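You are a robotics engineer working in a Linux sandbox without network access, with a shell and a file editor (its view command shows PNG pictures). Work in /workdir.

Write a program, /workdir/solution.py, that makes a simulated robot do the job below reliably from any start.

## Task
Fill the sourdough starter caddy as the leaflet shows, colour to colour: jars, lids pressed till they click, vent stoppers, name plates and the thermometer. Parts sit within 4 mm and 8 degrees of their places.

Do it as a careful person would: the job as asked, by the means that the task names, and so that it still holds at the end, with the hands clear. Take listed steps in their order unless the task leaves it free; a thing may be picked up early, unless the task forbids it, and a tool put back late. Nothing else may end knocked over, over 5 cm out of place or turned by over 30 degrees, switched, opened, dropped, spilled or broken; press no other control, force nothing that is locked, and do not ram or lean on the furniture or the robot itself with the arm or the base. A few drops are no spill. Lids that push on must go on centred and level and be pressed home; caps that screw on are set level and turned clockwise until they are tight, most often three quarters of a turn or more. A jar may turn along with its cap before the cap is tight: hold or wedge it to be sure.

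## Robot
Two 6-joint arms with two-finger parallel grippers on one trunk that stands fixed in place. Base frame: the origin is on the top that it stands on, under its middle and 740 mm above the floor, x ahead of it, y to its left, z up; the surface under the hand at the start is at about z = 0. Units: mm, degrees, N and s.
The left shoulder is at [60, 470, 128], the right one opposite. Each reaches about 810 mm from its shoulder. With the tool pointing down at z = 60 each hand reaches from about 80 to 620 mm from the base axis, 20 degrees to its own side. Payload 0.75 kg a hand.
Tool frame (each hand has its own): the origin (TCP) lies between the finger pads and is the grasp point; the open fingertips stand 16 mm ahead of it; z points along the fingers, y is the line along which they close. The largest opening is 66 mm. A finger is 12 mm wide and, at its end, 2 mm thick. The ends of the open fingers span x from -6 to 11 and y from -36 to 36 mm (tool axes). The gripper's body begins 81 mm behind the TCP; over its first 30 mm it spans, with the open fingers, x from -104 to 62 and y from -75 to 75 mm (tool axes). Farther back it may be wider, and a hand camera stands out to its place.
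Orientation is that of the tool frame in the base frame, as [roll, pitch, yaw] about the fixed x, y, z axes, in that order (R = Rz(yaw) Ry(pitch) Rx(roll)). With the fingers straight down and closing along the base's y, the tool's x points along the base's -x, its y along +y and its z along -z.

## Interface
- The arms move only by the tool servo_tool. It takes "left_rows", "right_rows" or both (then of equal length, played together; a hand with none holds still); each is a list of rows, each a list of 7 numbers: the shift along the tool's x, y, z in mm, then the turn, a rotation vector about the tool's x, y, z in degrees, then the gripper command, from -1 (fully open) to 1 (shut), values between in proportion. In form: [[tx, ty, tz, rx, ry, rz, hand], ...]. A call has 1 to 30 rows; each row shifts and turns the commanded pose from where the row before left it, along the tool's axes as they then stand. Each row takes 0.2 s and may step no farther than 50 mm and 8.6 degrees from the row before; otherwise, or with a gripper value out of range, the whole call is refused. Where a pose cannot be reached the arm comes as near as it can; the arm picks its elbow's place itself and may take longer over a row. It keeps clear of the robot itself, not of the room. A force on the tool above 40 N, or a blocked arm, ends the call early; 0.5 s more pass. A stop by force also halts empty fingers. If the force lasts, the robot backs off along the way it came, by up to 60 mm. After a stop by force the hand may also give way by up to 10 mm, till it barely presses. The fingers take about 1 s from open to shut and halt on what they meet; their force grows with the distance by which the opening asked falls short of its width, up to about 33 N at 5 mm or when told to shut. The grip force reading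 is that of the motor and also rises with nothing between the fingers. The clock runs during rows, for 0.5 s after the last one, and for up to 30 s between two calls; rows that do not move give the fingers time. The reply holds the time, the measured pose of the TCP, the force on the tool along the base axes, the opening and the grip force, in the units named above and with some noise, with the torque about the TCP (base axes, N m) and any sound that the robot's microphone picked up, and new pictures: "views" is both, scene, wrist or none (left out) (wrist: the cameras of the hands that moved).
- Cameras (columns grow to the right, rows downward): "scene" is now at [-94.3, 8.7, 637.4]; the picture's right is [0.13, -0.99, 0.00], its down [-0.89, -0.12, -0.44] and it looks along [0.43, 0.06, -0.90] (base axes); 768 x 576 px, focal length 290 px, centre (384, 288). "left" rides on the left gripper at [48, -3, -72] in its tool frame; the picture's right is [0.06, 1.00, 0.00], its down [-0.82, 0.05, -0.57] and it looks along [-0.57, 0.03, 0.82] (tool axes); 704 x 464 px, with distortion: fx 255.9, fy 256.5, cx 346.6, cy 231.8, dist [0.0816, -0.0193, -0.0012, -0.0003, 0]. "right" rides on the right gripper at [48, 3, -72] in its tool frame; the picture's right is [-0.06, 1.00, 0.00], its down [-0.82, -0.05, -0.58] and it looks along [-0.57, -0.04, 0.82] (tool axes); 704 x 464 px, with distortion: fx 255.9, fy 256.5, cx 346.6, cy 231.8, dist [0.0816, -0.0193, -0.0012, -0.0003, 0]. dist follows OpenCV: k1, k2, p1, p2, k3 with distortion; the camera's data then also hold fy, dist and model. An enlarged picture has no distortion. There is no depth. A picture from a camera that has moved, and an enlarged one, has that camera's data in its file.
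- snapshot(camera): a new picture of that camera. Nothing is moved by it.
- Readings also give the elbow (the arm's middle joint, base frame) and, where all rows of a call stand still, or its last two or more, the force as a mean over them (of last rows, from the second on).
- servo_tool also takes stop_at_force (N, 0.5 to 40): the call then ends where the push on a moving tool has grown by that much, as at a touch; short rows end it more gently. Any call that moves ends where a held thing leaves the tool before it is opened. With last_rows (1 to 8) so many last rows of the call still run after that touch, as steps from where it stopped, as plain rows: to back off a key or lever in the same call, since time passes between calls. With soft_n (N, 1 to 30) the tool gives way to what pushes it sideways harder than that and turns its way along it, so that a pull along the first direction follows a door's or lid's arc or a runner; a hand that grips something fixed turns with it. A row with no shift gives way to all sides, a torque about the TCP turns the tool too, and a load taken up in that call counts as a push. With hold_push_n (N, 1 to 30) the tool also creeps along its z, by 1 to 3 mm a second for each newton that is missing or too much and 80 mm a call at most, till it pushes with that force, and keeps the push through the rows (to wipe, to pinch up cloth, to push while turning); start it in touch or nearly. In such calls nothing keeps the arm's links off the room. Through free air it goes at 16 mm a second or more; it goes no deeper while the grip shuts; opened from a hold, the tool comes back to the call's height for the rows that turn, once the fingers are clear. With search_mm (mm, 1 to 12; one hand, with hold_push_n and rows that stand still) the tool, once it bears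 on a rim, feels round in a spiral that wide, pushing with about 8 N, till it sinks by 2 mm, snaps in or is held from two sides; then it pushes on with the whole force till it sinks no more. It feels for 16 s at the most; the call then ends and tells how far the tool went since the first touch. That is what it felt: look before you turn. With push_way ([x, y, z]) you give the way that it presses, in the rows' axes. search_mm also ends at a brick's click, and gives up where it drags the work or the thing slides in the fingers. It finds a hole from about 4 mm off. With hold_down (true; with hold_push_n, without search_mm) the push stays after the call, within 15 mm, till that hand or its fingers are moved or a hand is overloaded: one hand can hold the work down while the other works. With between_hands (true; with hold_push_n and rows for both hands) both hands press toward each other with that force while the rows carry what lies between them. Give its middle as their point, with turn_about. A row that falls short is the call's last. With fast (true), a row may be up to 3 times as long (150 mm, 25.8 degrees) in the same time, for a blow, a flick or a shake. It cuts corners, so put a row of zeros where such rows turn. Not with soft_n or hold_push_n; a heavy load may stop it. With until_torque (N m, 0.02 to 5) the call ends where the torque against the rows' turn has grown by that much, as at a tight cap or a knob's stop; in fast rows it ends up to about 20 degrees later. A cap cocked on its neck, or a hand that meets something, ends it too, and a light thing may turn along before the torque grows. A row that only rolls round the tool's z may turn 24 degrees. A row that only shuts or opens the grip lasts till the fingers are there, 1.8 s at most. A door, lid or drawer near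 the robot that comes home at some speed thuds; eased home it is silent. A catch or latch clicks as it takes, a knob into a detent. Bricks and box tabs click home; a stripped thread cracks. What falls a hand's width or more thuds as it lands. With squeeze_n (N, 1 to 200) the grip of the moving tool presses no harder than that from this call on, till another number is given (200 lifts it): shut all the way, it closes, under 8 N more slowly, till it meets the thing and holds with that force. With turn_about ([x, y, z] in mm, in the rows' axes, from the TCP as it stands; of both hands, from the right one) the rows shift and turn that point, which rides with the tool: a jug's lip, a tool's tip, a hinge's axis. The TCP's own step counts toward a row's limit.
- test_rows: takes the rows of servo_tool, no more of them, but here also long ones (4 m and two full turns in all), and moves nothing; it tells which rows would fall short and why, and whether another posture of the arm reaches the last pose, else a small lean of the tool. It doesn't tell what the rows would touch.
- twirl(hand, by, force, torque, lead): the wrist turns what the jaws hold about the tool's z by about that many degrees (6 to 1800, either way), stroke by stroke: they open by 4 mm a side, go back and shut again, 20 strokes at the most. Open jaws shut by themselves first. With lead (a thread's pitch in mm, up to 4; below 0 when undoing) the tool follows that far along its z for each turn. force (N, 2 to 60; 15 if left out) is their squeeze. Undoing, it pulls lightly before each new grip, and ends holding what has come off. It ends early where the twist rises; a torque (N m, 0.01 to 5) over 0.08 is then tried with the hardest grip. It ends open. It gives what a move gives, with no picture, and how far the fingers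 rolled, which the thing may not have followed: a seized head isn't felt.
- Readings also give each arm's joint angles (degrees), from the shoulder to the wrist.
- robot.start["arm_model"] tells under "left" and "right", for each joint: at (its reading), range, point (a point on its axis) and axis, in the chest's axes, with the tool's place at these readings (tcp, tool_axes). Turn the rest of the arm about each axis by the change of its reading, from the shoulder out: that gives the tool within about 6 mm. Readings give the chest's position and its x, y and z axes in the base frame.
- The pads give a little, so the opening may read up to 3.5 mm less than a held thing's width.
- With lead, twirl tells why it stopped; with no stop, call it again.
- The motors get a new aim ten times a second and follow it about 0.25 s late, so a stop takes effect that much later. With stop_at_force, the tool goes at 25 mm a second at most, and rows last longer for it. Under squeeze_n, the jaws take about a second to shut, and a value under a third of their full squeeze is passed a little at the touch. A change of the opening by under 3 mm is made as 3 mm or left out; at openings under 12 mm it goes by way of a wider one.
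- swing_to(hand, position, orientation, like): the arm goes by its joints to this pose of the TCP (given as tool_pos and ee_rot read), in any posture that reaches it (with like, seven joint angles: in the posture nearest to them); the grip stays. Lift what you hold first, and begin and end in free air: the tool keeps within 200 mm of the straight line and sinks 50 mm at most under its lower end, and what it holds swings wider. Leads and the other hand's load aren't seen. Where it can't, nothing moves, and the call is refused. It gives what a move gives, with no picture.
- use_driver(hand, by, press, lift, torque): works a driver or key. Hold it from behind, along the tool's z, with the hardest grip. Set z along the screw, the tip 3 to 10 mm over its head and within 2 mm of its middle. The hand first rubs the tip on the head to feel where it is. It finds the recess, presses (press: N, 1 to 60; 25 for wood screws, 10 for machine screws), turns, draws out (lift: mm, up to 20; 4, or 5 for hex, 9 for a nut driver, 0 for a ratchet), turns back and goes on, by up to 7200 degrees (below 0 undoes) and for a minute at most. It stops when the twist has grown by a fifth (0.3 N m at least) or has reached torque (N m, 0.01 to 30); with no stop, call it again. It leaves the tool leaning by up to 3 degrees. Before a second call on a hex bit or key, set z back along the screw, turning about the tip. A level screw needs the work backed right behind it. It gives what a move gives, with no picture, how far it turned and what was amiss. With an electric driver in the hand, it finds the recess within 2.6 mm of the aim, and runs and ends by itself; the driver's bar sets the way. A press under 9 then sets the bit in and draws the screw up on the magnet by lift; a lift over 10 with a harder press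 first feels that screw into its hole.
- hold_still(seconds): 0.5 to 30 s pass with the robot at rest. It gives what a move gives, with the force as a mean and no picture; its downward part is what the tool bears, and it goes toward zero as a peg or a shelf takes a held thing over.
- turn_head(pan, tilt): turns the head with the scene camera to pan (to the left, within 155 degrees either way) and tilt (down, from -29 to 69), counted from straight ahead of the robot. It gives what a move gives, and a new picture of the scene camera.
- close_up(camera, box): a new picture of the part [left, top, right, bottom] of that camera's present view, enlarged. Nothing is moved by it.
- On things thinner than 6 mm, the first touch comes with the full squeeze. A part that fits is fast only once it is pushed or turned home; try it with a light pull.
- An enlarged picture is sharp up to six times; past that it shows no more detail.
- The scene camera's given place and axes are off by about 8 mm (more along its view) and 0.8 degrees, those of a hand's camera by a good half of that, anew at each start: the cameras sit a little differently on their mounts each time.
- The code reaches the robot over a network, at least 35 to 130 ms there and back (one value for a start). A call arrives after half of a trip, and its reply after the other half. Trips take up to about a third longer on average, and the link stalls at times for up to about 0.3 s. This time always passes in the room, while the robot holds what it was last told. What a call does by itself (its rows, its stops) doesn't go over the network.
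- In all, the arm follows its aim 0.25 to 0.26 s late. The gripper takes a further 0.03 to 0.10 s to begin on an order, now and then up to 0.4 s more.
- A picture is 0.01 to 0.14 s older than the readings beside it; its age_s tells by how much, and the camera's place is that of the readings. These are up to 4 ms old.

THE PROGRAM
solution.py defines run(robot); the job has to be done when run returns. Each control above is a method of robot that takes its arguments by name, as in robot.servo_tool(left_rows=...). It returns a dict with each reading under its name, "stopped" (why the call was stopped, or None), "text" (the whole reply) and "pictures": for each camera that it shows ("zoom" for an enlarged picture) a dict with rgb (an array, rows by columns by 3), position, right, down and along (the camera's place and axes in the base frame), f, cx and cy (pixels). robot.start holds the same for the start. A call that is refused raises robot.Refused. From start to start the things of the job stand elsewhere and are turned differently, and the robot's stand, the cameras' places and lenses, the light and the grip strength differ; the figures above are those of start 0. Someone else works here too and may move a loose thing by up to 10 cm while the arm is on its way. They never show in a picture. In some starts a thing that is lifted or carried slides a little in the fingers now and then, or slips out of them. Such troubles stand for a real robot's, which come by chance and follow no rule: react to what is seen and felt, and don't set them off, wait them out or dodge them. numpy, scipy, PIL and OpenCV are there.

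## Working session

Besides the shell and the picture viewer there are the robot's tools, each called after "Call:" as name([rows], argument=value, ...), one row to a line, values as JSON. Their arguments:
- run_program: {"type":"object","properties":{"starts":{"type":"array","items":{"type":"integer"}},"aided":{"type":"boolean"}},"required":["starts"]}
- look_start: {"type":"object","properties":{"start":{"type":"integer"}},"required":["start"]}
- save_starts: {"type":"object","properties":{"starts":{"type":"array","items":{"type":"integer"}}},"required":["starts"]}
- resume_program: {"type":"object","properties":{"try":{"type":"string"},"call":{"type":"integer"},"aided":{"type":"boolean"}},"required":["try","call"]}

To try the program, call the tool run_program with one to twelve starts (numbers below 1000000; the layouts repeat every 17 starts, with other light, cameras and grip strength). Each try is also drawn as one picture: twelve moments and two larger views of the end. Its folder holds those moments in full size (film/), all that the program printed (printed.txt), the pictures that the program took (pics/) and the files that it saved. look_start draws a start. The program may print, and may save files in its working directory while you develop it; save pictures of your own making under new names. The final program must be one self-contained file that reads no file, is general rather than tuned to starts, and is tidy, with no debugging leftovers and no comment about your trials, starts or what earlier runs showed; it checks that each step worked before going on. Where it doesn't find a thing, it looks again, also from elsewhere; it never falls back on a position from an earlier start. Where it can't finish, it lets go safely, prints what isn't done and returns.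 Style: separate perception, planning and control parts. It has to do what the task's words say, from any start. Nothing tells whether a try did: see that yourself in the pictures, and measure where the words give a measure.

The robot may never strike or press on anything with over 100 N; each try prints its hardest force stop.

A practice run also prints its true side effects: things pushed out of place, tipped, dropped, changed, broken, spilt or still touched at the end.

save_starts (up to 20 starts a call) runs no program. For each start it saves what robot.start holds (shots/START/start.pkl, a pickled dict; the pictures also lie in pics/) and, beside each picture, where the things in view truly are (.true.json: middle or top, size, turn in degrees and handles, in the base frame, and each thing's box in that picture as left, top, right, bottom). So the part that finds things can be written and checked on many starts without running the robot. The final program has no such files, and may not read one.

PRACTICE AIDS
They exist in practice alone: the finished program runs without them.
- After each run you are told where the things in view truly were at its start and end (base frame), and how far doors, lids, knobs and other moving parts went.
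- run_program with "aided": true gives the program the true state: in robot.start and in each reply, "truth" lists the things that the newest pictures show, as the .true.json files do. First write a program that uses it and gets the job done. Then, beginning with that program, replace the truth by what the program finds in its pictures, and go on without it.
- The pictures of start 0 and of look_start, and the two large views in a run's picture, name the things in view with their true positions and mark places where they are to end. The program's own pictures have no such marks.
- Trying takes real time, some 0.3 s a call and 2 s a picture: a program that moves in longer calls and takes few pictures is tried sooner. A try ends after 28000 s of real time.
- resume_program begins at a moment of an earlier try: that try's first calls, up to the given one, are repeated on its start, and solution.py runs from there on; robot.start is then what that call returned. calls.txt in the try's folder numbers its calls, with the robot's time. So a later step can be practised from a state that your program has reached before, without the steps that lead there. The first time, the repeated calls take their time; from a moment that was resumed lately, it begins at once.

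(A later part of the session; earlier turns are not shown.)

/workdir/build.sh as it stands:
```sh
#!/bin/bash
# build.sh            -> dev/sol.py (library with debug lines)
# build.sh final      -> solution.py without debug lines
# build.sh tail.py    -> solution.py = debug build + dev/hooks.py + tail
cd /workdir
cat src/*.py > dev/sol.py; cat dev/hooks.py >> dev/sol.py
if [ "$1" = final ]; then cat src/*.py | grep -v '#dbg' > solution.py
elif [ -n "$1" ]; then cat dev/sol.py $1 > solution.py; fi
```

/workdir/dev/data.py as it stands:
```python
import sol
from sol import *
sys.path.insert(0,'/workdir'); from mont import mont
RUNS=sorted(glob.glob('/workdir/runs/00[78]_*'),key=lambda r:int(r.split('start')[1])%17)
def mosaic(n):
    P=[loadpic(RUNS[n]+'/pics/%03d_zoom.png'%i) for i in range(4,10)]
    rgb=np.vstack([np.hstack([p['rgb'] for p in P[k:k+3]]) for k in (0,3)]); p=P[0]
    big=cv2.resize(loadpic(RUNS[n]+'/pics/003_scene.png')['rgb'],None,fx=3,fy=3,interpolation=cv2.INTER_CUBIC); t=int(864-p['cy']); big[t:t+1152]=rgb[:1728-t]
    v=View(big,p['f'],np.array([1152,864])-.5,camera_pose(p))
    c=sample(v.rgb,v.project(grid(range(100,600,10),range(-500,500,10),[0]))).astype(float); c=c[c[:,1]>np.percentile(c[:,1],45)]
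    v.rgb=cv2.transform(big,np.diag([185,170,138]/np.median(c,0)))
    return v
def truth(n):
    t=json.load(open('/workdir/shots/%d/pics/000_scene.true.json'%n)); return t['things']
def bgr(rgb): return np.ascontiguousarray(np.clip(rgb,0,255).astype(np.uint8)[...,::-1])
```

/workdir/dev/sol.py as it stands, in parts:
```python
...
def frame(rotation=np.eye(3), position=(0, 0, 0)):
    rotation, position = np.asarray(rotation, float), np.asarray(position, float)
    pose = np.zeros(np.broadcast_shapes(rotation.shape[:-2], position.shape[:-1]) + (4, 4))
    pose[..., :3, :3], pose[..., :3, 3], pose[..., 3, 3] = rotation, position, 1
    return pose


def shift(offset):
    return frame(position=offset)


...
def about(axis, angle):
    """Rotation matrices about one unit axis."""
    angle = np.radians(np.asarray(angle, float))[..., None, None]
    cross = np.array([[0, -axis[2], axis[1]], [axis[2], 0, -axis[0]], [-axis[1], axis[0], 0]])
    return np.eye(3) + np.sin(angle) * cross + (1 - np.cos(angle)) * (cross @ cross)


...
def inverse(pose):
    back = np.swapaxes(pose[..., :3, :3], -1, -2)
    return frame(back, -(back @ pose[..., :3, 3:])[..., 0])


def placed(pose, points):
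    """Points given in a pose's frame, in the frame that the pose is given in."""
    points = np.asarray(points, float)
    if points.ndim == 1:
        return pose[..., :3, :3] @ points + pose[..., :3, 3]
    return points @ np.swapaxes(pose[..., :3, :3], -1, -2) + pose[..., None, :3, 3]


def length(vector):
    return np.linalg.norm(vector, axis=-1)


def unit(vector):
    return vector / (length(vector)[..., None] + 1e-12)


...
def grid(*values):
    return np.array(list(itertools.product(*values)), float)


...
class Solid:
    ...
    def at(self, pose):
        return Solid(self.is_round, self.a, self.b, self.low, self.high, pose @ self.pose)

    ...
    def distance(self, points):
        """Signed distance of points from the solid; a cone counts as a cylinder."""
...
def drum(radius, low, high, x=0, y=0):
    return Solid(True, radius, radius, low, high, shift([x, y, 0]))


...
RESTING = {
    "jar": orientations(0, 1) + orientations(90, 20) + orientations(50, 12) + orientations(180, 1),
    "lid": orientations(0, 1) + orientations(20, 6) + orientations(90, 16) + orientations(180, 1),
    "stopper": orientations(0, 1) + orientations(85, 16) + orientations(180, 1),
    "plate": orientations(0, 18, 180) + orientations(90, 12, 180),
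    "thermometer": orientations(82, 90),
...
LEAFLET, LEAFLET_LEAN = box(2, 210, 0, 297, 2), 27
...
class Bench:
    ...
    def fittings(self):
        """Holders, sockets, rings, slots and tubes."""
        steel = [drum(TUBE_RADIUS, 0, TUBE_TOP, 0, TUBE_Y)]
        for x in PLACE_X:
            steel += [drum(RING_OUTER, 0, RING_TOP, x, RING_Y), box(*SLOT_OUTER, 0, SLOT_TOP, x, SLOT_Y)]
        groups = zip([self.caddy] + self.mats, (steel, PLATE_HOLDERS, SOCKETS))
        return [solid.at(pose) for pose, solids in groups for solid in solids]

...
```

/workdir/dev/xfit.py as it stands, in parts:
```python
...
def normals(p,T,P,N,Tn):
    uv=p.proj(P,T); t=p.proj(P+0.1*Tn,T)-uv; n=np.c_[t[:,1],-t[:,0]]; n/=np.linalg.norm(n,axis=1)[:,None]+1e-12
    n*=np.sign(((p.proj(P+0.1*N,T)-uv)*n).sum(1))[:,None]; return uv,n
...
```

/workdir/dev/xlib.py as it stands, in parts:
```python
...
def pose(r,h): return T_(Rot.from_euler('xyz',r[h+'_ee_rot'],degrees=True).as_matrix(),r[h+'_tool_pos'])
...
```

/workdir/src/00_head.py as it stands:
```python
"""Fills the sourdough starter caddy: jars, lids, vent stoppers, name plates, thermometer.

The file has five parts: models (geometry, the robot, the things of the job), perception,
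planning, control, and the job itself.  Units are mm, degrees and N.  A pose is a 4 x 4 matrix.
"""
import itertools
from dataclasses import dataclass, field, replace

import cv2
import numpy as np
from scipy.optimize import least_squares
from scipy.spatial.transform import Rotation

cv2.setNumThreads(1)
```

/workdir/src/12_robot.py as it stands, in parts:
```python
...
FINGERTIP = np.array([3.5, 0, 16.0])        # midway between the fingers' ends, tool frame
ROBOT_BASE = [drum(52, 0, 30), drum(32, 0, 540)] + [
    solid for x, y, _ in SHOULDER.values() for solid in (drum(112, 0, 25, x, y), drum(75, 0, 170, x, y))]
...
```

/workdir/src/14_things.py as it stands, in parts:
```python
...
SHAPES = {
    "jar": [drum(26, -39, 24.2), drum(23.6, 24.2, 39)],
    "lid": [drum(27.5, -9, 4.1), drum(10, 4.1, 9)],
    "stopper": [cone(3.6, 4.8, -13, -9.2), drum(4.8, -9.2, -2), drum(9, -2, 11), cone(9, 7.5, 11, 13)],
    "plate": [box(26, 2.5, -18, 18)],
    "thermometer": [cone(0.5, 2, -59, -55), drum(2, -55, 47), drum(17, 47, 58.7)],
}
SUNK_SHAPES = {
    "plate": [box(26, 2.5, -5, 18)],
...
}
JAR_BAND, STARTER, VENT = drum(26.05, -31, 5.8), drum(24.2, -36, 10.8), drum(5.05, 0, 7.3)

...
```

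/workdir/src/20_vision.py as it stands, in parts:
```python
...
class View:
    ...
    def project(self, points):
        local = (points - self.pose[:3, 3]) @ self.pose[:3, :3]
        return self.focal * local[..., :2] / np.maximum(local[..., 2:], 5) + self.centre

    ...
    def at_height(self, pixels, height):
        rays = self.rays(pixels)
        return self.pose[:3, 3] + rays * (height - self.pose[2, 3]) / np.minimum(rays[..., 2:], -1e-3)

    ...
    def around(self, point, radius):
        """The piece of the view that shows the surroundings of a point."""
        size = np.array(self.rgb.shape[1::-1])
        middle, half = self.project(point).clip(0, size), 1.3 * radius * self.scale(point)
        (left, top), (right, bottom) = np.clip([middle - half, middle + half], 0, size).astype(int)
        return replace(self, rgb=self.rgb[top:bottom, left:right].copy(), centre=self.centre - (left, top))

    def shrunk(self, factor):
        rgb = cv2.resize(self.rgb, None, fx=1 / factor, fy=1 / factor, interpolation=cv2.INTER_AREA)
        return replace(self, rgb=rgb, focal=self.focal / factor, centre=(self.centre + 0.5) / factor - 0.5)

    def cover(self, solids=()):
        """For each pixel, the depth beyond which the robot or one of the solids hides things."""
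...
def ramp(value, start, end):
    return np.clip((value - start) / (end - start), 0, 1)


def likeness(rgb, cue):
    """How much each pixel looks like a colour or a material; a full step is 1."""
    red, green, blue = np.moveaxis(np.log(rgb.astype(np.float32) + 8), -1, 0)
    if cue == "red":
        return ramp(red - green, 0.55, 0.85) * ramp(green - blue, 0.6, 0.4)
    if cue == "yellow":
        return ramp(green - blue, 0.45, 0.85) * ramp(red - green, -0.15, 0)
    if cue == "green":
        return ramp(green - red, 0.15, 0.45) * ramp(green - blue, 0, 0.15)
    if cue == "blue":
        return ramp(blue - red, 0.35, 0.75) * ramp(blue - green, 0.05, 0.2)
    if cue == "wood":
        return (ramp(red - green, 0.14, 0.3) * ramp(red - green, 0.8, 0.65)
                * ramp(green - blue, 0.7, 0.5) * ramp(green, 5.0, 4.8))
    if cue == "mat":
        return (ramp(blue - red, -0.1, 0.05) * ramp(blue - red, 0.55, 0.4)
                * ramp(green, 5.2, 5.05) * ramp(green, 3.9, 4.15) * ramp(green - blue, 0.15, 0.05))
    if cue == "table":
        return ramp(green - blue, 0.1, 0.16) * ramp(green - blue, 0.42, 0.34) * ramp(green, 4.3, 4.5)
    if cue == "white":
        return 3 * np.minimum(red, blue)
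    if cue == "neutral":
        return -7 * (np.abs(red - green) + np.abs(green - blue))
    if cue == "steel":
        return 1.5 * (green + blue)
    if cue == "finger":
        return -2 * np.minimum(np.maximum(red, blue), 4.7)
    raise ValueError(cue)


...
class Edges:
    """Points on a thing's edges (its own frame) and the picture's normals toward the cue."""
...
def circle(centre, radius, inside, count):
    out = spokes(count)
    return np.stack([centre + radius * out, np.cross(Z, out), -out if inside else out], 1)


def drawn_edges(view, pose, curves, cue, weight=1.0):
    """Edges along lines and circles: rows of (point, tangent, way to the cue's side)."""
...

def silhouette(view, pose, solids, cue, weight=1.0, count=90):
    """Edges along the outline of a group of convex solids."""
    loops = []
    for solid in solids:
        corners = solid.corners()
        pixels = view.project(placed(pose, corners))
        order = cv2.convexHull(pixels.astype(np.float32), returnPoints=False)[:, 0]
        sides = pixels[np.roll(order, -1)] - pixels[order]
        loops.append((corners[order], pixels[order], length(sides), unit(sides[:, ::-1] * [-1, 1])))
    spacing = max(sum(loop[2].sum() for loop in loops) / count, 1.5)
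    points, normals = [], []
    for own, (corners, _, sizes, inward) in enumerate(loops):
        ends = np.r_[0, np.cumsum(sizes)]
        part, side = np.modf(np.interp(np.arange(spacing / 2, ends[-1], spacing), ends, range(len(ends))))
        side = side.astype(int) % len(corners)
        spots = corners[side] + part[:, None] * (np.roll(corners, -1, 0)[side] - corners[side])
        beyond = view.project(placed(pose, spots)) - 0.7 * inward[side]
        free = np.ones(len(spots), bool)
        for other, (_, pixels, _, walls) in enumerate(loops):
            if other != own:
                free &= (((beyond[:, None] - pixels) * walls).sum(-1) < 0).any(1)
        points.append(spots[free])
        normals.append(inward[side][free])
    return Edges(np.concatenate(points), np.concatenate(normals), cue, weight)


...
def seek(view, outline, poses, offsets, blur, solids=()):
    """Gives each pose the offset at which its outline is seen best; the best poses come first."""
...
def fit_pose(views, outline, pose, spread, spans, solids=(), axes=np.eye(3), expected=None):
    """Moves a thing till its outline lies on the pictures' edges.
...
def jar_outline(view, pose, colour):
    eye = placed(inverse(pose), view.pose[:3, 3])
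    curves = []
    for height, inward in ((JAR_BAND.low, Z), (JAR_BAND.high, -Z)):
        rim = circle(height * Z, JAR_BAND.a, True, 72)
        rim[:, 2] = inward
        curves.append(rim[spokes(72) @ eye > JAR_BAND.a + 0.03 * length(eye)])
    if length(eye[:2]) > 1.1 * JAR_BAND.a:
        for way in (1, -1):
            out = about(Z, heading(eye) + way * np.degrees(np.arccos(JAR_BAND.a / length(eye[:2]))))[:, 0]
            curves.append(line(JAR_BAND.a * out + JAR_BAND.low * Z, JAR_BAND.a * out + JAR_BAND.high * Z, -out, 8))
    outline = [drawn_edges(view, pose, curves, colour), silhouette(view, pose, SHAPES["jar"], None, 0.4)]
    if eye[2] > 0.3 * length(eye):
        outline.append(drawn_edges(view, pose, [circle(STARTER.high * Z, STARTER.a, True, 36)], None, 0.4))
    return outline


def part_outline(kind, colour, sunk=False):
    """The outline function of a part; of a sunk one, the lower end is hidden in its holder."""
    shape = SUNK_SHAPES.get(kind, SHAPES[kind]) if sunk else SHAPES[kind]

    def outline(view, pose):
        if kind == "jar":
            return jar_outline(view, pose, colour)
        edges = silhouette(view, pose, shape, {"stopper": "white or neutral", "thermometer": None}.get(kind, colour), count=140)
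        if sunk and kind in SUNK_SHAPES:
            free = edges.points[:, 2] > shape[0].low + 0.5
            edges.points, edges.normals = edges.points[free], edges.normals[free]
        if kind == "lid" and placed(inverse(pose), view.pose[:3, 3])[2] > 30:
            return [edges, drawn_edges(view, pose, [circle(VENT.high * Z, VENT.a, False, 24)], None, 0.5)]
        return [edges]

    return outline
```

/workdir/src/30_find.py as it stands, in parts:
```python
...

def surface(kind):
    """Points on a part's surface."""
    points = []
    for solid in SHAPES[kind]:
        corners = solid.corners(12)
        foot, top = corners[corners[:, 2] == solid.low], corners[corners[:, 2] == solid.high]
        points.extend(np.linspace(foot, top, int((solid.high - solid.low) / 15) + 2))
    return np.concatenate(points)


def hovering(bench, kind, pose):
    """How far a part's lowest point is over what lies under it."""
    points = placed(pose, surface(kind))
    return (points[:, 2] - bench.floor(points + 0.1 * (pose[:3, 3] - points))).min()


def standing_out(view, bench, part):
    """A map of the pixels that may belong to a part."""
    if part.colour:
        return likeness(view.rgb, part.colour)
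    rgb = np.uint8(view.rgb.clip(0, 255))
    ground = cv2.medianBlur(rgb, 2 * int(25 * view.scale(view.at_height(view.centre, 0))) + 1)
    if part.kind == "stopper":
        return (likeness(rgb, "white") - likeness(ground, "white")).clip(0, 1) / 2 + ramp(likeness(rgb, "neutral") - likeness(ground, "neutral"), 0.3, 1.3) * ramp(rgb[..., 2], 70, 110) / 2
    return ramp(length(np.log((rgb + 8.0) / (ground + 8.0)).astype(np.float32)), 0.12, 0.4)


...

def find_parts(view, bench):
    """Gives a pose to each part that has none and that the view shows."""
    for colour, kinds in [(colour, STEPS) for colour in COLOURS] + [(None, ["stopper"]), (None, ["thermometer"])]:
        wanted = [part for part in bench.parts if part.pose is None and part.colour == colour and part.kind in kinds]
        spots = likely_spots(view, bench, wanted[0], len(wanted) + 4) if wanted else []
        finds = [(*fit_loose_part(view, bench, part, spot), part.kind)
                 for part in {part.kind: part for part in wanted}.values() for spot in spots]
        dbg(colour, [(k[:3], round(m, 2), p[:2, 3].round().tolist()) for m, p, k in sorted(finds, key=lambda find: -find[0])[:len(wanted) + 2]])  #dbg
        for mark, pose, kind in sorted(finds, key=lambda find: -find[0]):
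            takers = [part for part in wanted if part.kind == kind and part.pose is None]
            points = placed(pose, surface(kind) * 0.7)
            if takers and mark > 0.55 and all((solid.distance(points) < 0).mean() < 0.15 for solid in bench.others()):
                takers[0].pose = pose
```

View /workdir/v/a.png

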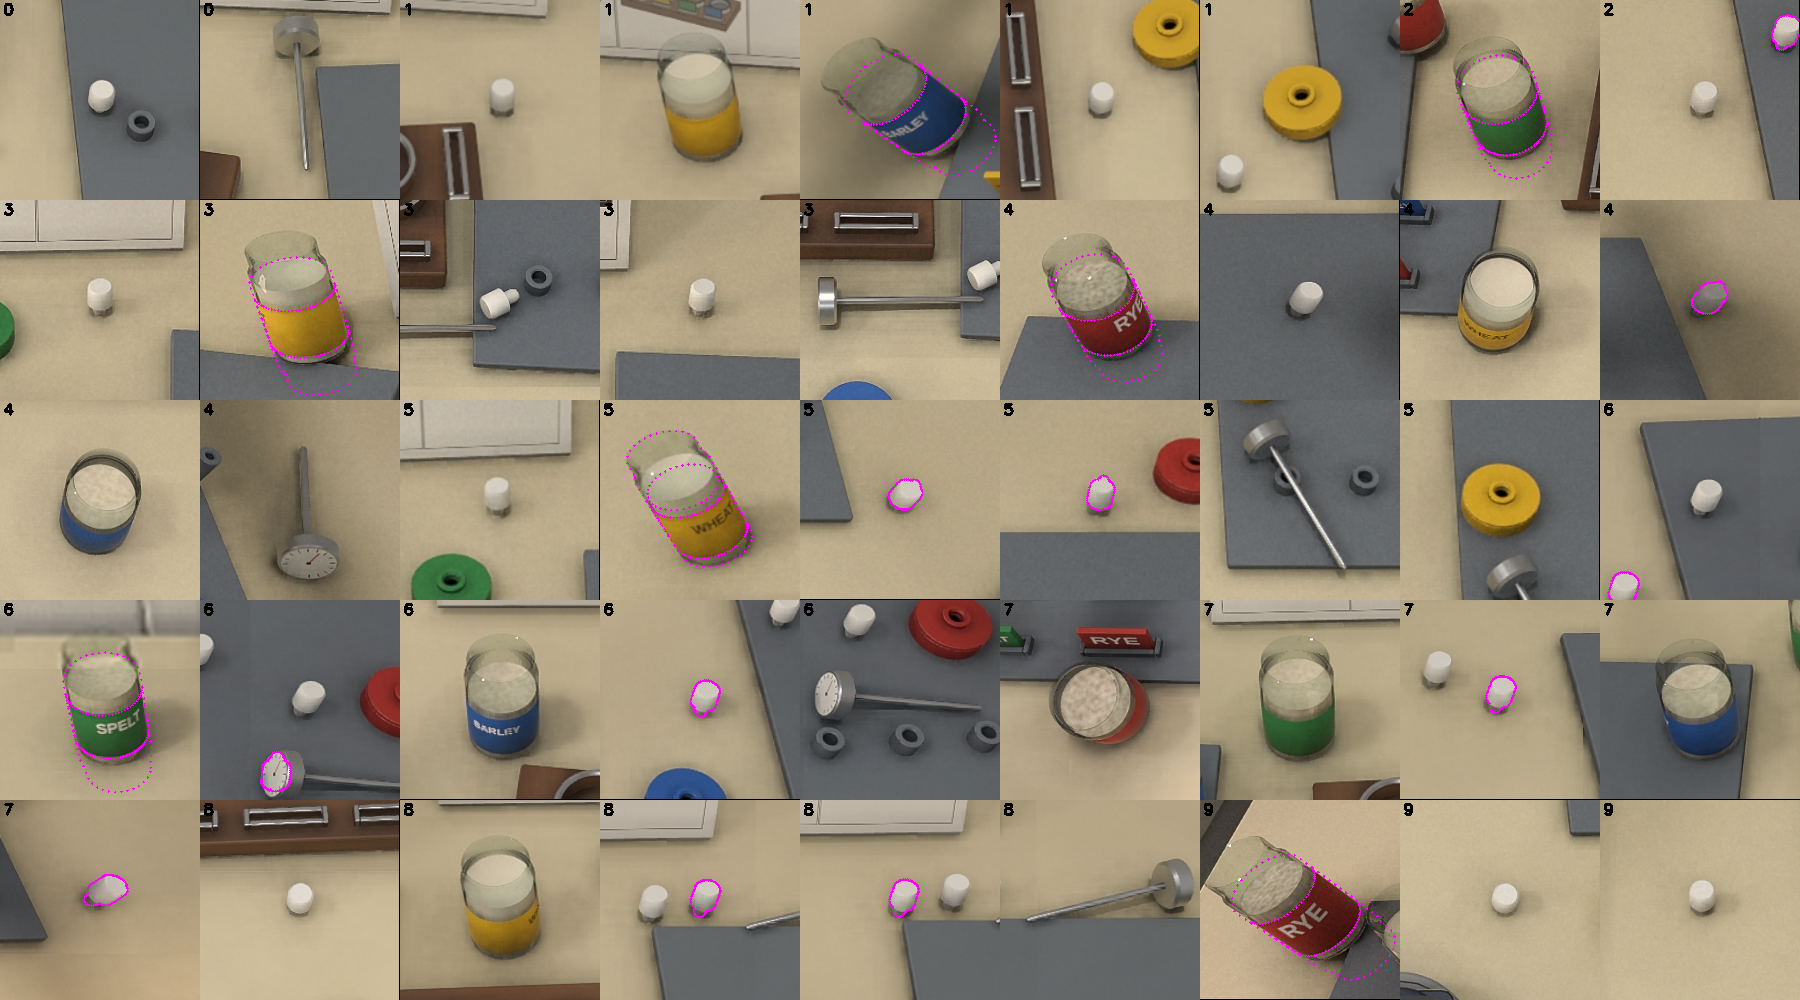

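```bash
cd /workdir && python3 - <<'E'
p='src/12_robot.py'; s=open(p).read()
s=s.replace("drum(32, 0, 540)]","drum(32, 0, 500).at(frame(about(Y, -14)))]")
open(p,'w').write(s)
p='src/20_vision.py'; s=open(p).read()
a=s.index("def part_outline")
s=s[:a]+'''def lid_outline(view, pose, colour):
    from_above = placed(inverse(pose), view.pose[:3, 3])[2] > 0
    hole = circle(VENT.high * Z, VENT.a, False, 24) if from_above else circle(-9 * Z, LID_BORE, False, 36)
    return [silhouette(view, pose, SHAPES["lid"], colour), drawn_edges(view, pose, [hole], "light", 0.7)]


def stopper_outline(view, pose):
    plug_in_shade = pose[2, 2] > 0.7
    return [silhouette(view, pose, SHAPES["stopper"][2 * plug_in_shade:], "white or neutral")]


def part_outline(kind, colour, sunk=False):
    """The outline function of a part; of a sunk one, the lower end is hidden in its holder."""
    def outline(view, pose):
        if kind == "jar":
            return jar_outline(view, pose, colour)
        if kind == "lid":
            return lid_outline(view, pose, colour)
        if kind == "stopper":
            return stopper_outline(view, pose)
        edges = silhouette(view, pose, SHAPES[kind], colour)
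        heights = edges.points[:, 2]
        free = heights > (SUNK_UP_TO[kind] if sunk and pose[2, 2] > 0.9 else -np.inf)
        dial = heights > SHAPES[kind][-1].low - 0.1
        return [Edges(edges.points[chosen], edges.normals[chosen], colour, weight)
                for chosen, weight in ((free & dial, 1.0), (free & ~dial, 0.5)) if chosen.any()]

    return outline


'''
s=s.replace("weight=1.0, count=90","weight=1.0, count=130").replace('''    if cue == "steel":''','''    if cue == "light":
        return 2 * np.maximum(np.maximum(red, green), blue)
    if cue == "steel":''').replace('SHAPES["jar"], None, 0.4)','SHAPES["jar"], None, 0.5)').replace("[2 * plug_in_shade:]","[2 if plug_in_shade else 0:]")
open(p,'w').write(s)
p='src/14_things.py'; s=open(p).read()
a=s.index("SUNK_SHAPES"); b=s.index("JAR_BAND, ")
s=s[:a]+'SUNK_UP_TO = {"plate": -4, "thermometer": -15}\nLID_BORE = 24.5\n'+s[b:]
open(p,'w').write(s)
E
./build.sh; cd dev;  python3 s2.py | cut -c1-260; V=1 python3 s2.py 4 | cut -c1-200;  python3 s2.py > /dev/null
```

```text
0 9.3s True med 2.1 ['thermometer'] thermometer [99 99 99] 82+0;
1 9.5s True med 1.5 [] yellow jar [-21.  -4.   1.] 0+177; blue jar [-20. -26.   5.] 13+157;
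2 9.2s True med 3.3 []
3 9.6s True med 1.9 [] yellow jar [-34. -16.   7.] 14+155;
4 10.3s True med 2.2 [] red jar [-20. -13.   1.] 0+178; yellow jar [ 340. -473.    1.] 16+34; stopper [  9. -13.  -4.] 0+87; stopper [ 1. -5. -0.] 0+176; thermometer [-116.  822.    2.] 82+0;
5 9.0s True med 4.0 [] yellow jar [2. 9. 0.] 0+0; stopper [ 7. -6.  1.] 0+174;
6 10.0s True med 3.5 ['blue jar', 'stopper'] stopper [-72.  64. -10.] 0+5; green jar [-27.  -9.   1.] 0+178; stopper [-57.  29.  -4.] 0+87; blue jar [99 99 99] 0+0; thermometer [ 48. 401.  -8.] 82-3;
7 10.4s True med 4.1 ['red jar'] red jar [99 99 99] 13+0; green jar [-21.   1.   1.] 0+178; blue jar [-18.  -4.   1.] 0+178; stopper [ 7. -4.  0.] 0+8;
8 9.2s True med 2.3 [] thermometer [-263.  446.    8.] 88-1;
9 10.0s True med 4.0 [] red jar [-23. -23.   5.] 14+157; thermometer [162. 900.  13.] 82+4;
10 8.7s True med 4.0 [] stopper [ 11. -14.  -4.] 0+83; blue jar [-23.  -2.  -0.] 0+179; stopper [150. -56.  -4.] 0+83; thermometer [  44. -118.    0.] 82-1;
11 8.7s True med 2.7 [] yellow jar [ 2. 10.  0.] 90-1;
12 8.2s True med 2.3 [] red jar [-16. -20.   1.] 0+178;
13 8.6s True med 2.1 ['blue jar'] blue jar [99 99 99] 0+0;
14 9.4s True med 2.9 [] stopper [ 5. -4. -4.] 0+89;
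15 8.9s True med 3.3 [] stopper [ 12. -11.  -4.] 0+84;
16 8.0s True med 2.9 [] blue jar [-20.  -4.   1.] 0+178;
leaflet {'red': 89, 'yellow': 66, 'green': 44, 'blue': 21}
red [('pla', np.float64(1.03), [221.0, 257.0]), ('pla', np.float64(1.03), [221.0, 257.0]), ('lid', np.float64(1.01), [225.0, -343.0]), ('jar', np.float64(0.65), [463.0, 340.0]), ('lid', np.float64(0.5
yellow [('pla', np.float64(1.03), [280.0, 355.0]), ('lid', np.float64(1.01), [573.0, -338.0]), ('jar', np.float64(0.62), [532.0, -317.0]), ('lid', np.float64(0.51), [191.0, 164.0]), ('jar', np.float64
green [('pla', np.float64(1.03), [226.0, 358.0]), ('lid', np.float64(1.02), [511.0, -152.0]), ('jar', np.float64(0.8), [84.0, 293.0]), ('jar', np.float64(0.57), [469.0, -144.0]), ('jar', np.float64(0.
blue [('pla', np.float64(1.03), [276.0, 254.0]), ('lid', np.float64(0.89), [209.0, -458.0]), ('lid', np.float64(0.88), [209.0, -458.0]), ('jar', np.float64(0.63), [161.0, -81.0]), ('jar', np.float64(0
None [('sto', np.float64(1.03), [416.0, -393.0]), ('sto', np.float64(1.0), [257.0, -241.0]), ('sto', np.float64(0.96), [459.0, -558.0]), ('sto', np.float64(0.89), [163.0, -367.0]), ('sto', np.float64(
None [('the', np.float64(0.83), [190.0, 230.0]), ('the', np.float64(0.7), [-38.0, 577.0]), ('the', np.float64(0.56), [766.0, 579.0])]
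4 8.9s True med 2.2 [] red jar [-20. -13.   1.] 0+178; yellow jar [ 340. -473.    1.] 16+34; stopper [  9. -13.  -4.] 0+87; stopper [ 1. -5. -0.] 0+176; thermometer [-116.  822.    2.] 82+0;
```

View /workdir/v/a.png

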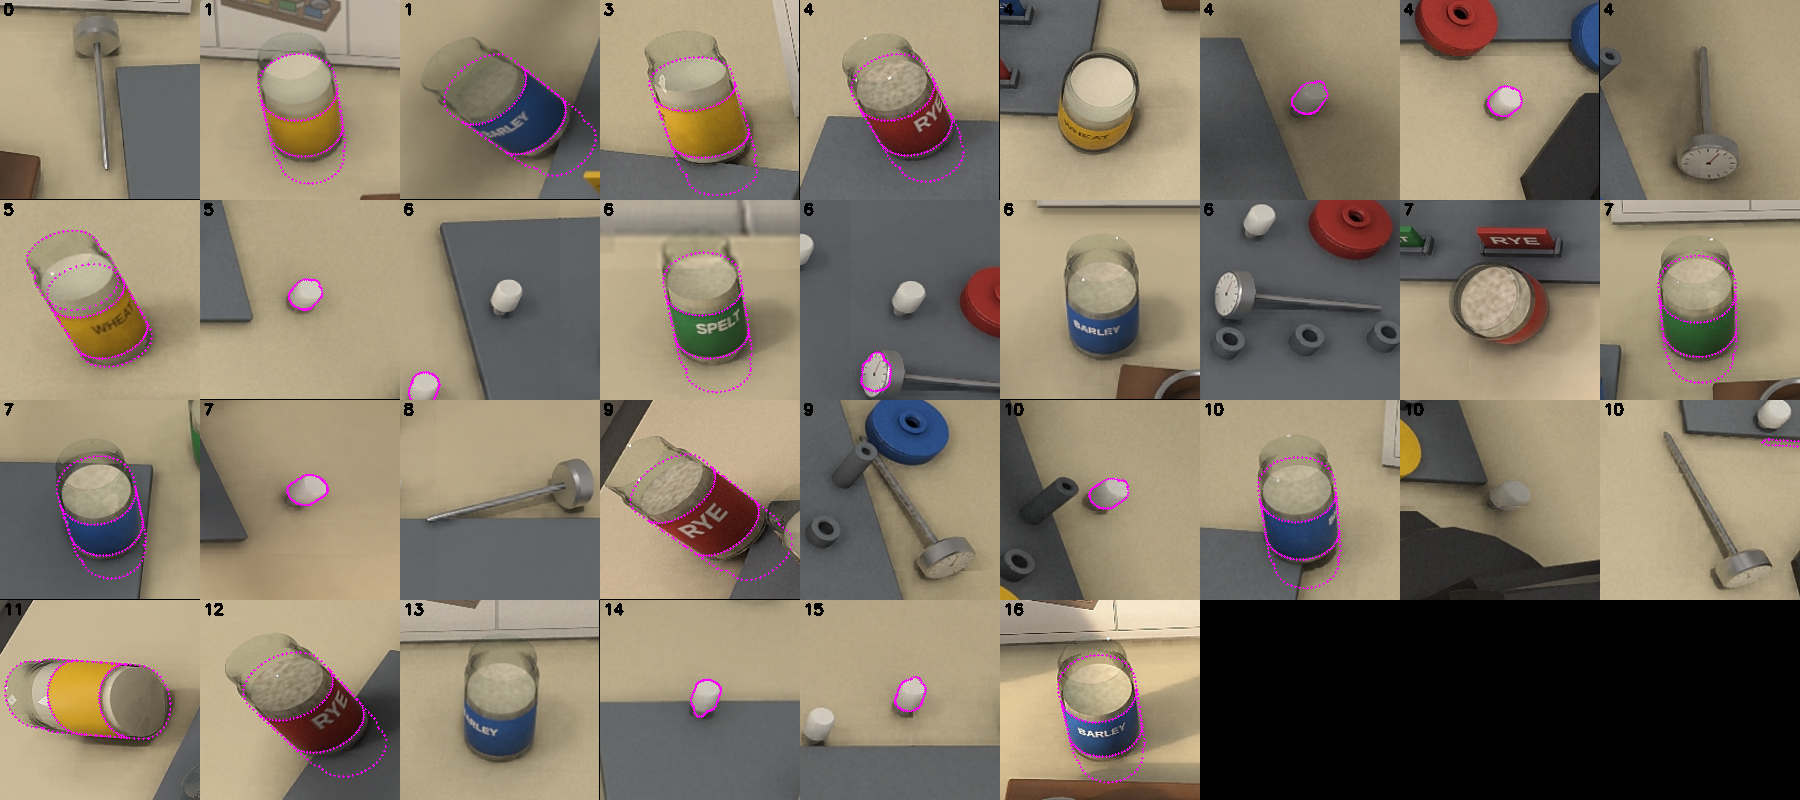

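```bash
cd /workdir && python3 - <<'E'
p='src/30_find.py'; s=open(p).read()
a=s.index("def standing_out"); b=s.index("def find_parts")
s=s[:a]+'''def standing_out(view, part, scale):
    """A map of the pixels that may belong to a part."""
    if part.colour:
        return likeness(view.rgb, part.colour)
    ground = cv2.medianBlur(view.rgb, 2 * int(32 * scale) + 1)
    change = np.log((view.rgb + np.float32(8)) / (ground + np.float32(8)))
    if part.kind == "stopper":
        return likeness(view.rgb, "grey") * ramp(change[..., 2], -0.05, 0.2)
    return likeness(view.rgb, "grey") * ramp(length(change), 0.08, 0.2)


def likely_spots(view, bench, part, count):
    """Places on the table, the likeliest first, that look like the part and hold no known one."""
    view = view.shrunk(2)
    scale = view.scale(view.at_height(view.centre, 0))
    known = bench.others(part) + ROBOT_BASE
    if part.colour is None:
        known += [LEAFLET.at(bench.leaflet)]
    evidence = np.float32(standing_out(view, part, scale) * (view.cover(known) > 5e3))
    evidence = cv2.GaussianBlur(evidence, (0, 0), 6 * scale)
    rows, columns = np.nonzero((evidence >= cv2.dilate(evidence, np.ones((11, 11)))) & (evidence > 0.08))
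    spots = view.at_height(np.c_[columns, rows][np.argsort(-evidence[rows, columns])], 20)
    behind, aside, _ = placed(inverse(bench.leaflet), spots).T
    on_leaflet = (behind > 15) & (np.abs(aside) < LEAFLET.b + 0.4 * behind)
    chosen = []
    for spot in spots[(bench.table.distance(spots) < 21) & ~on_leaflet]:
        if len(chosen) < count and all(length(spot - other) > 22 for other in chosen):
            chosen.append(spot)
    return chosen


def fit_loose_part(view, bench, part, spot):
    """The best of a part's resting poses near a spot, and a mark for how well it fits."""
    view = view.around(spot, {"stopper": 35, "thermometer": 130}.get(part.kind, 85))
    in_holder = part.kind == "plate" and min(solid.distance(spot) for solid in bench.fittings()) < 25
    outline, others = part_outline(part.kind, part.colour, in_holder), bench.others(part) + bench.fittings()[-1:]
    poses = []
    for rotation in RESTING[part.kind]:
        pose = frame(rotation, spot)
        landmark = rotation @ outline(view, pose)[0].points.mean(0)
        rise = landmark[2] - (surface(part.kind) @ rotation[2]).min()
        floor = bench.floor(view.at_height(view.project(spot), rise + 5) - landmark)
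        poses.append(frame(rotation, view.at_height(view.project(spot), floor + rise) - landmark))
    steps = np.arange(-20, 21, 2.5) if part.colour else np.arange(-10, 11, 2)
    poses = seek(view, outline, poses, grid(steps, steps, [0]), 1.6 * view.scale(spot), others)
    marked = []
    for pose in poses[:3] + [pose for pose in poses[3:] if pose[2, 2] > 0.99][:1]:
        spans = np.array([5, 4, 3, 2, 2]) * max(1, view.scale(spot) / 2)
        fit = fit_pose([view], outline, pose, [10, 10, 1, 8, 8, 8], spans, others)
        marked.append((fit.support * min(1, fit.count / 25) + 0.06 * fit.pose[2, 2], fit.pose))
    mark, pose = max(marked, key=lambda entry: entry[0])
    sight = unit(view.pose[:3, 3] - pose[:3, 3])
    poses = [shift(rise * sight / sight[2]) @ pose for rise in sorted(range(-12, 19), key=abs)]
    return mark, min(poses, key=lambda pose: max(abs(hovering(bench, part.kind, pose)), 0.6))


'''+s[b:]
s=s.replace("len(wanted) + 4)","len(wanted) + (2 if colour else 7))").replace("round(m, 2)","round(float(m), 2)").replace('''[(None, ["stopper"]), (None, ["thermometer"])]''','''[(None, ["thermometer"]), (None, ["stopper"])]''')
s=s.replace("def surface(kind)","@functools.cache\ndef surface(kind)")
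open(p,'w').write(s)
p='src/20_vision.py'; s=open(p).read()
s=s.replace('''    if cue == "light":''','''    if cue == "grey":
        return ramp(red - blue, 0.24, 0.16) * ramp(red - blue, -0.07, -0.01) * ramp(green, 4.1, 4.4)
    if cue == "light":''')
open(p,'w').write(s)
E
sed -i 's/^import itertools/import functools\nimport itertools/' src/00_head.py
./build.sh; cd dev;  python3 s2.py | cut -c1-260
```

```text
0 10.7s True med 2.1 [] thermometer [374. 727.   2.] 82-3;
1 9.3s True med 2.1 [] stopper [189. -51.  10.] 0+4; thermometer [-161.  -25.   -9.] 82-1;
2 9.8s True med 3.3 []/workdir/dev/sol.py:908: RuntimeWarning: Mean of empty slice.
  landmark = rotation @ outline(view, pose)[0].points.mean(0)
numpy/_core/_methods.py:136: RuntimeWarning: invalid value encountered in divide
  ret = um.true_divide(
Traceback (most recent call last):
  File "/workdir/dev/s2.py", line 12, in <module>
    v=mosaic(n); t0=time.time(); b=B[n]=survey(v)
                                        ~~~~~~^^^
  File "/workdir/dev/s2.py", line 4, in survey
    b.colour_order=read_colour_order(v,b.leaflet); find_parts(v,b); return b
                                                   ~~~~~~~~~~^^^^^
  File "/workdir/dev/sol.py", line 930, in find_parts
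    finds = [(*fit_loose_part(view, bench, part, spot), part.kind)
               ~~~~~~~~~~~~~~^^^^^^^^^^^^^^^^^^^^^^^^^
  File "/workdir/dev/sol.py", line 913, in fit_loose_part
    poses = seek(view, outline, poses, grid(steps, steps, [0]), 1.6 * view.scale(spot), others)
  File "/workdir/dev/sol.py", line 555, in seek
    for edges in outline(view, pose):
                 ~~~~~~~^^^^^^^^^^^^
  File "/workdir/dev/sol.py", line 702, in outline
    return jar_outline(view, pose, colour)
  File "/workdir/dev/sol.py", line 681, in jar_outline
    outline = [drawn_edges(view, pose, curves, colour), silhouette(view, pose, SHAPES["jar"], None, 0.5)]
                                                        ~~~~~~~~~~^^^^^^^^^^^^^^^^^^^^^^^^^^^^^^^^^^^^^^
  File "/workdir/dev/sol.py", line 512, in silhouette
    part, side = np.modf(np.interp(np.arange(spacing / 2, ends[-1], spacing), ends, range(len(ends))))
                                   ~~~~~~~~~^^^^^^^^^^^^^^^^^^^^^^^^^^^^^^^^
ValueError: arange: cannot compute length
```

View /workdir/v/a.png

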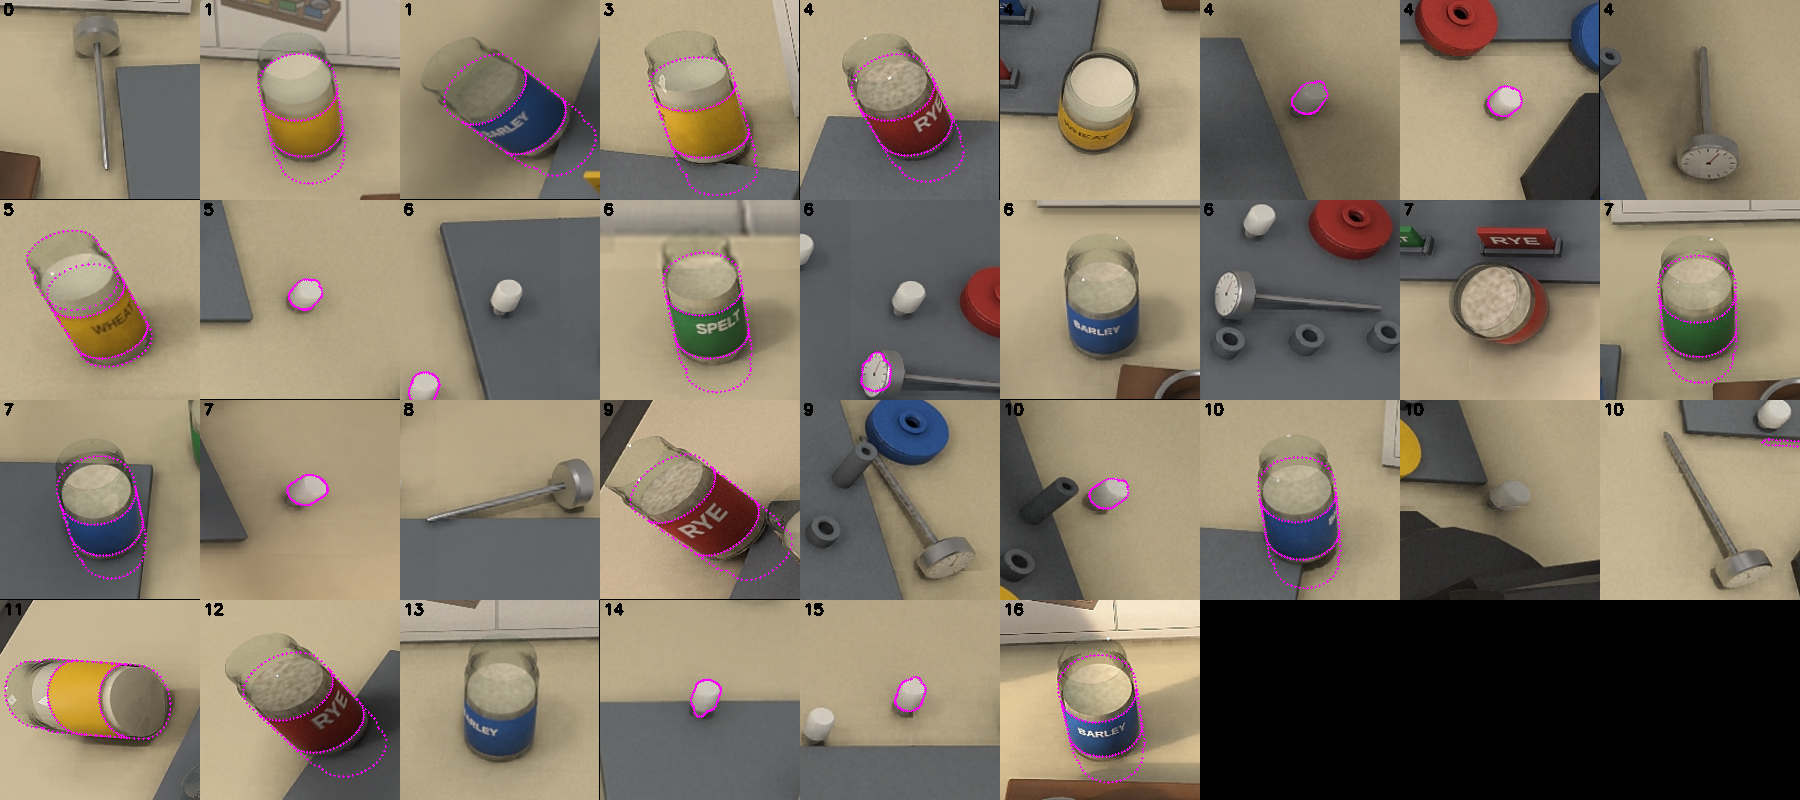

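```bash
cd /workdir && python3 - <<'E'
p='src/20_vision.py'; s=open(p).read()
s=s.replace('''None, 0.4))
    return outline
''','''None, 0.4))
    return [edges for edges in outline if len(edges.points)]
''')
s=s.replace('''edges.normals[chosen], colour, weight)
                for chosen, weight in ((free & dial, 1.0), (free & ~dial, 0.5)) if chosen.any()]''','''edges.normals[chosen], cue, weight)
                for chosen, cue, weight in ((free & dial, colour or "grey or neutral", 1.0), (free & ~dial, None, 0.5)) if chosen.any()]''')
open(p,'w').write(s)
E
./build.sh; cd dev;  V=1 python3 s2.py > o.txt; grep -v '^[a-zN]' o.txt | cut -c1-260; grep "'the'" o.txt | cut -c1-150
```

```text
0 9.6s True med 2.1 [] thermometer [329. 623.   1.] 82+1;
1 9.8s True med 1.5 [] thermometer [-4.  2.  9.] 82-11;
2 9.8s True med 3.3 []
3 10.7s True med 1.7 []
4 10.6s True med 2.1 [] yellow jar [ 341. -473.    1.] 16+34; stopper [-1. -4.  0.] 0+7;
5 9.3s True med 4.0 ['thermometer'] yellow jar [2. 9. 0.] 0+0; green plate [-6. -5.  5.] 0+15; thermometer [99 99 99] 88+0;
6 9.8s True med 2.6 []
7 10.7s True med 4.0 ['red jar'] red jar [99 99 99] 13+0; stopper [ 7. -4.  0.] 0+8;
8 9.9s True med 2.5 []
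9 10.2s True med 4.0 ['thermometer'] red jar [ 3. 11. -2.] 14-5; green plate [-5. -8.  6.] 0+14; thermometer [99 99 99] 82+0;
10 9.3s True med 3.8 [] stopper [143. -46.   0.] 0+6;
11 8.5s True med 2.6 [] yellow jar [2. 9. 1.] 90-1;
12 8.7s True med 2.3 [] green plate [-2. -9.  4.] 0+9; thermometer [-6.  1.  8.] 82-9;
13 9.3s True med 1.9 []
14 8.4s True med 3.0 [] stopper [-1. -3. -0.] 0+7; green plate [-2. -3.  3.] 0+8; stopper [13. -7. -5.] 0+86;
15 9.4s True med 3.3 []
16 8.3s True med 2.8 [] thermometer [ 601. 1043.   -4.] 77+3;
None [('the', 0.55, [815.0, 593.0]), ('the', 0.49, [-96.0, 304.0]), ('the', 0.47, [-96.0, 294.0])]
None [('the', 0.72, [364.0, -252.0]), ('the', 0.7, [207.0, -282.0]), ('the', 0.4, [822.0, 358.0])]
None [('the', 0.78, [189.0, -464.0]), ('the', 0.66, [186.0, -338.0]), ('the', 0.42, [186.0, -409.0])]
None [('the', 0.87, [229.0, -17.0]), ('the', 0.66, [255.0, -15.0]), ('the', 0.55, [334.0, -322.0])]
None [('the', 0.83, [310.0, -592.0]), ('the', 0.55, [269.0, -183.0]), ('the', 0.53, [107.0, -365.0])]
None [('the', 0.44, [-97.0, 627.0]), ('the', 0.41, [-99.0, 185.0]), ('the', 0.4, [-82.0, 135.0])]
None [('the', 0.74, [330.0, -379.0]), ('the', 0.48, [798.0, 406.0]), ('the', 0.45, [718.0, 601.0])]
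None [('the', 0.75, [229.0, -246.0]), ('the', 0.49, [824.0, -322.0]), ('the', 0.46, [226.0, -489.0])]
None [('the', 0.85, [475.0, -342.0]), ('the', 0.52, [755.0, 579.0]), ('the', 0.47, [587.0, 616.0])]
None [('the', 0.45, [96.0, -116.0]), ('the', 0.42, [758.0, 344.0]), ('the', 0.4, [218.0, -267.0])]
None [('the', 0.82, [159.0, -317.0]), ('the', 0.59, [370.0, -596.0]), ('the', 0.51, [-70.0, 293.0])]
None [('the', 0.88, [436.0, -289.0]), ('the', 0.63, [190.0, -105.0]), ('the', 0.57, [303.0, -313.0])]
None [('the', 0.85, [144.0, -87.0]), ('the', 0.59, [801.0, -208.0]), ('the', 0.52, [197.0, -206.0])]
None [('the', 0.63, [313.0, -322.0]), ('the', 0.52, [360.0, -319.0]), ('the', 0.48, [244.0, -244.0])]
None [('the', 0.77, [373.0, -355.0]), ('the', 0.55, [196.0, -314.0]), ('the', 0.49, [270.0, -419.0])]
None [('the', 0.68, [279.0, -303.0]), ('the', 0.58, [583.0, 622.0]), ('the', 0.5, [329.0, -500.0])]
None [('the', 0.58, [834.0, 697.0]), ('the', 0.49, [-99.0, 211.0]), ('the', 0.46, [-99.0, 195.0])]
```

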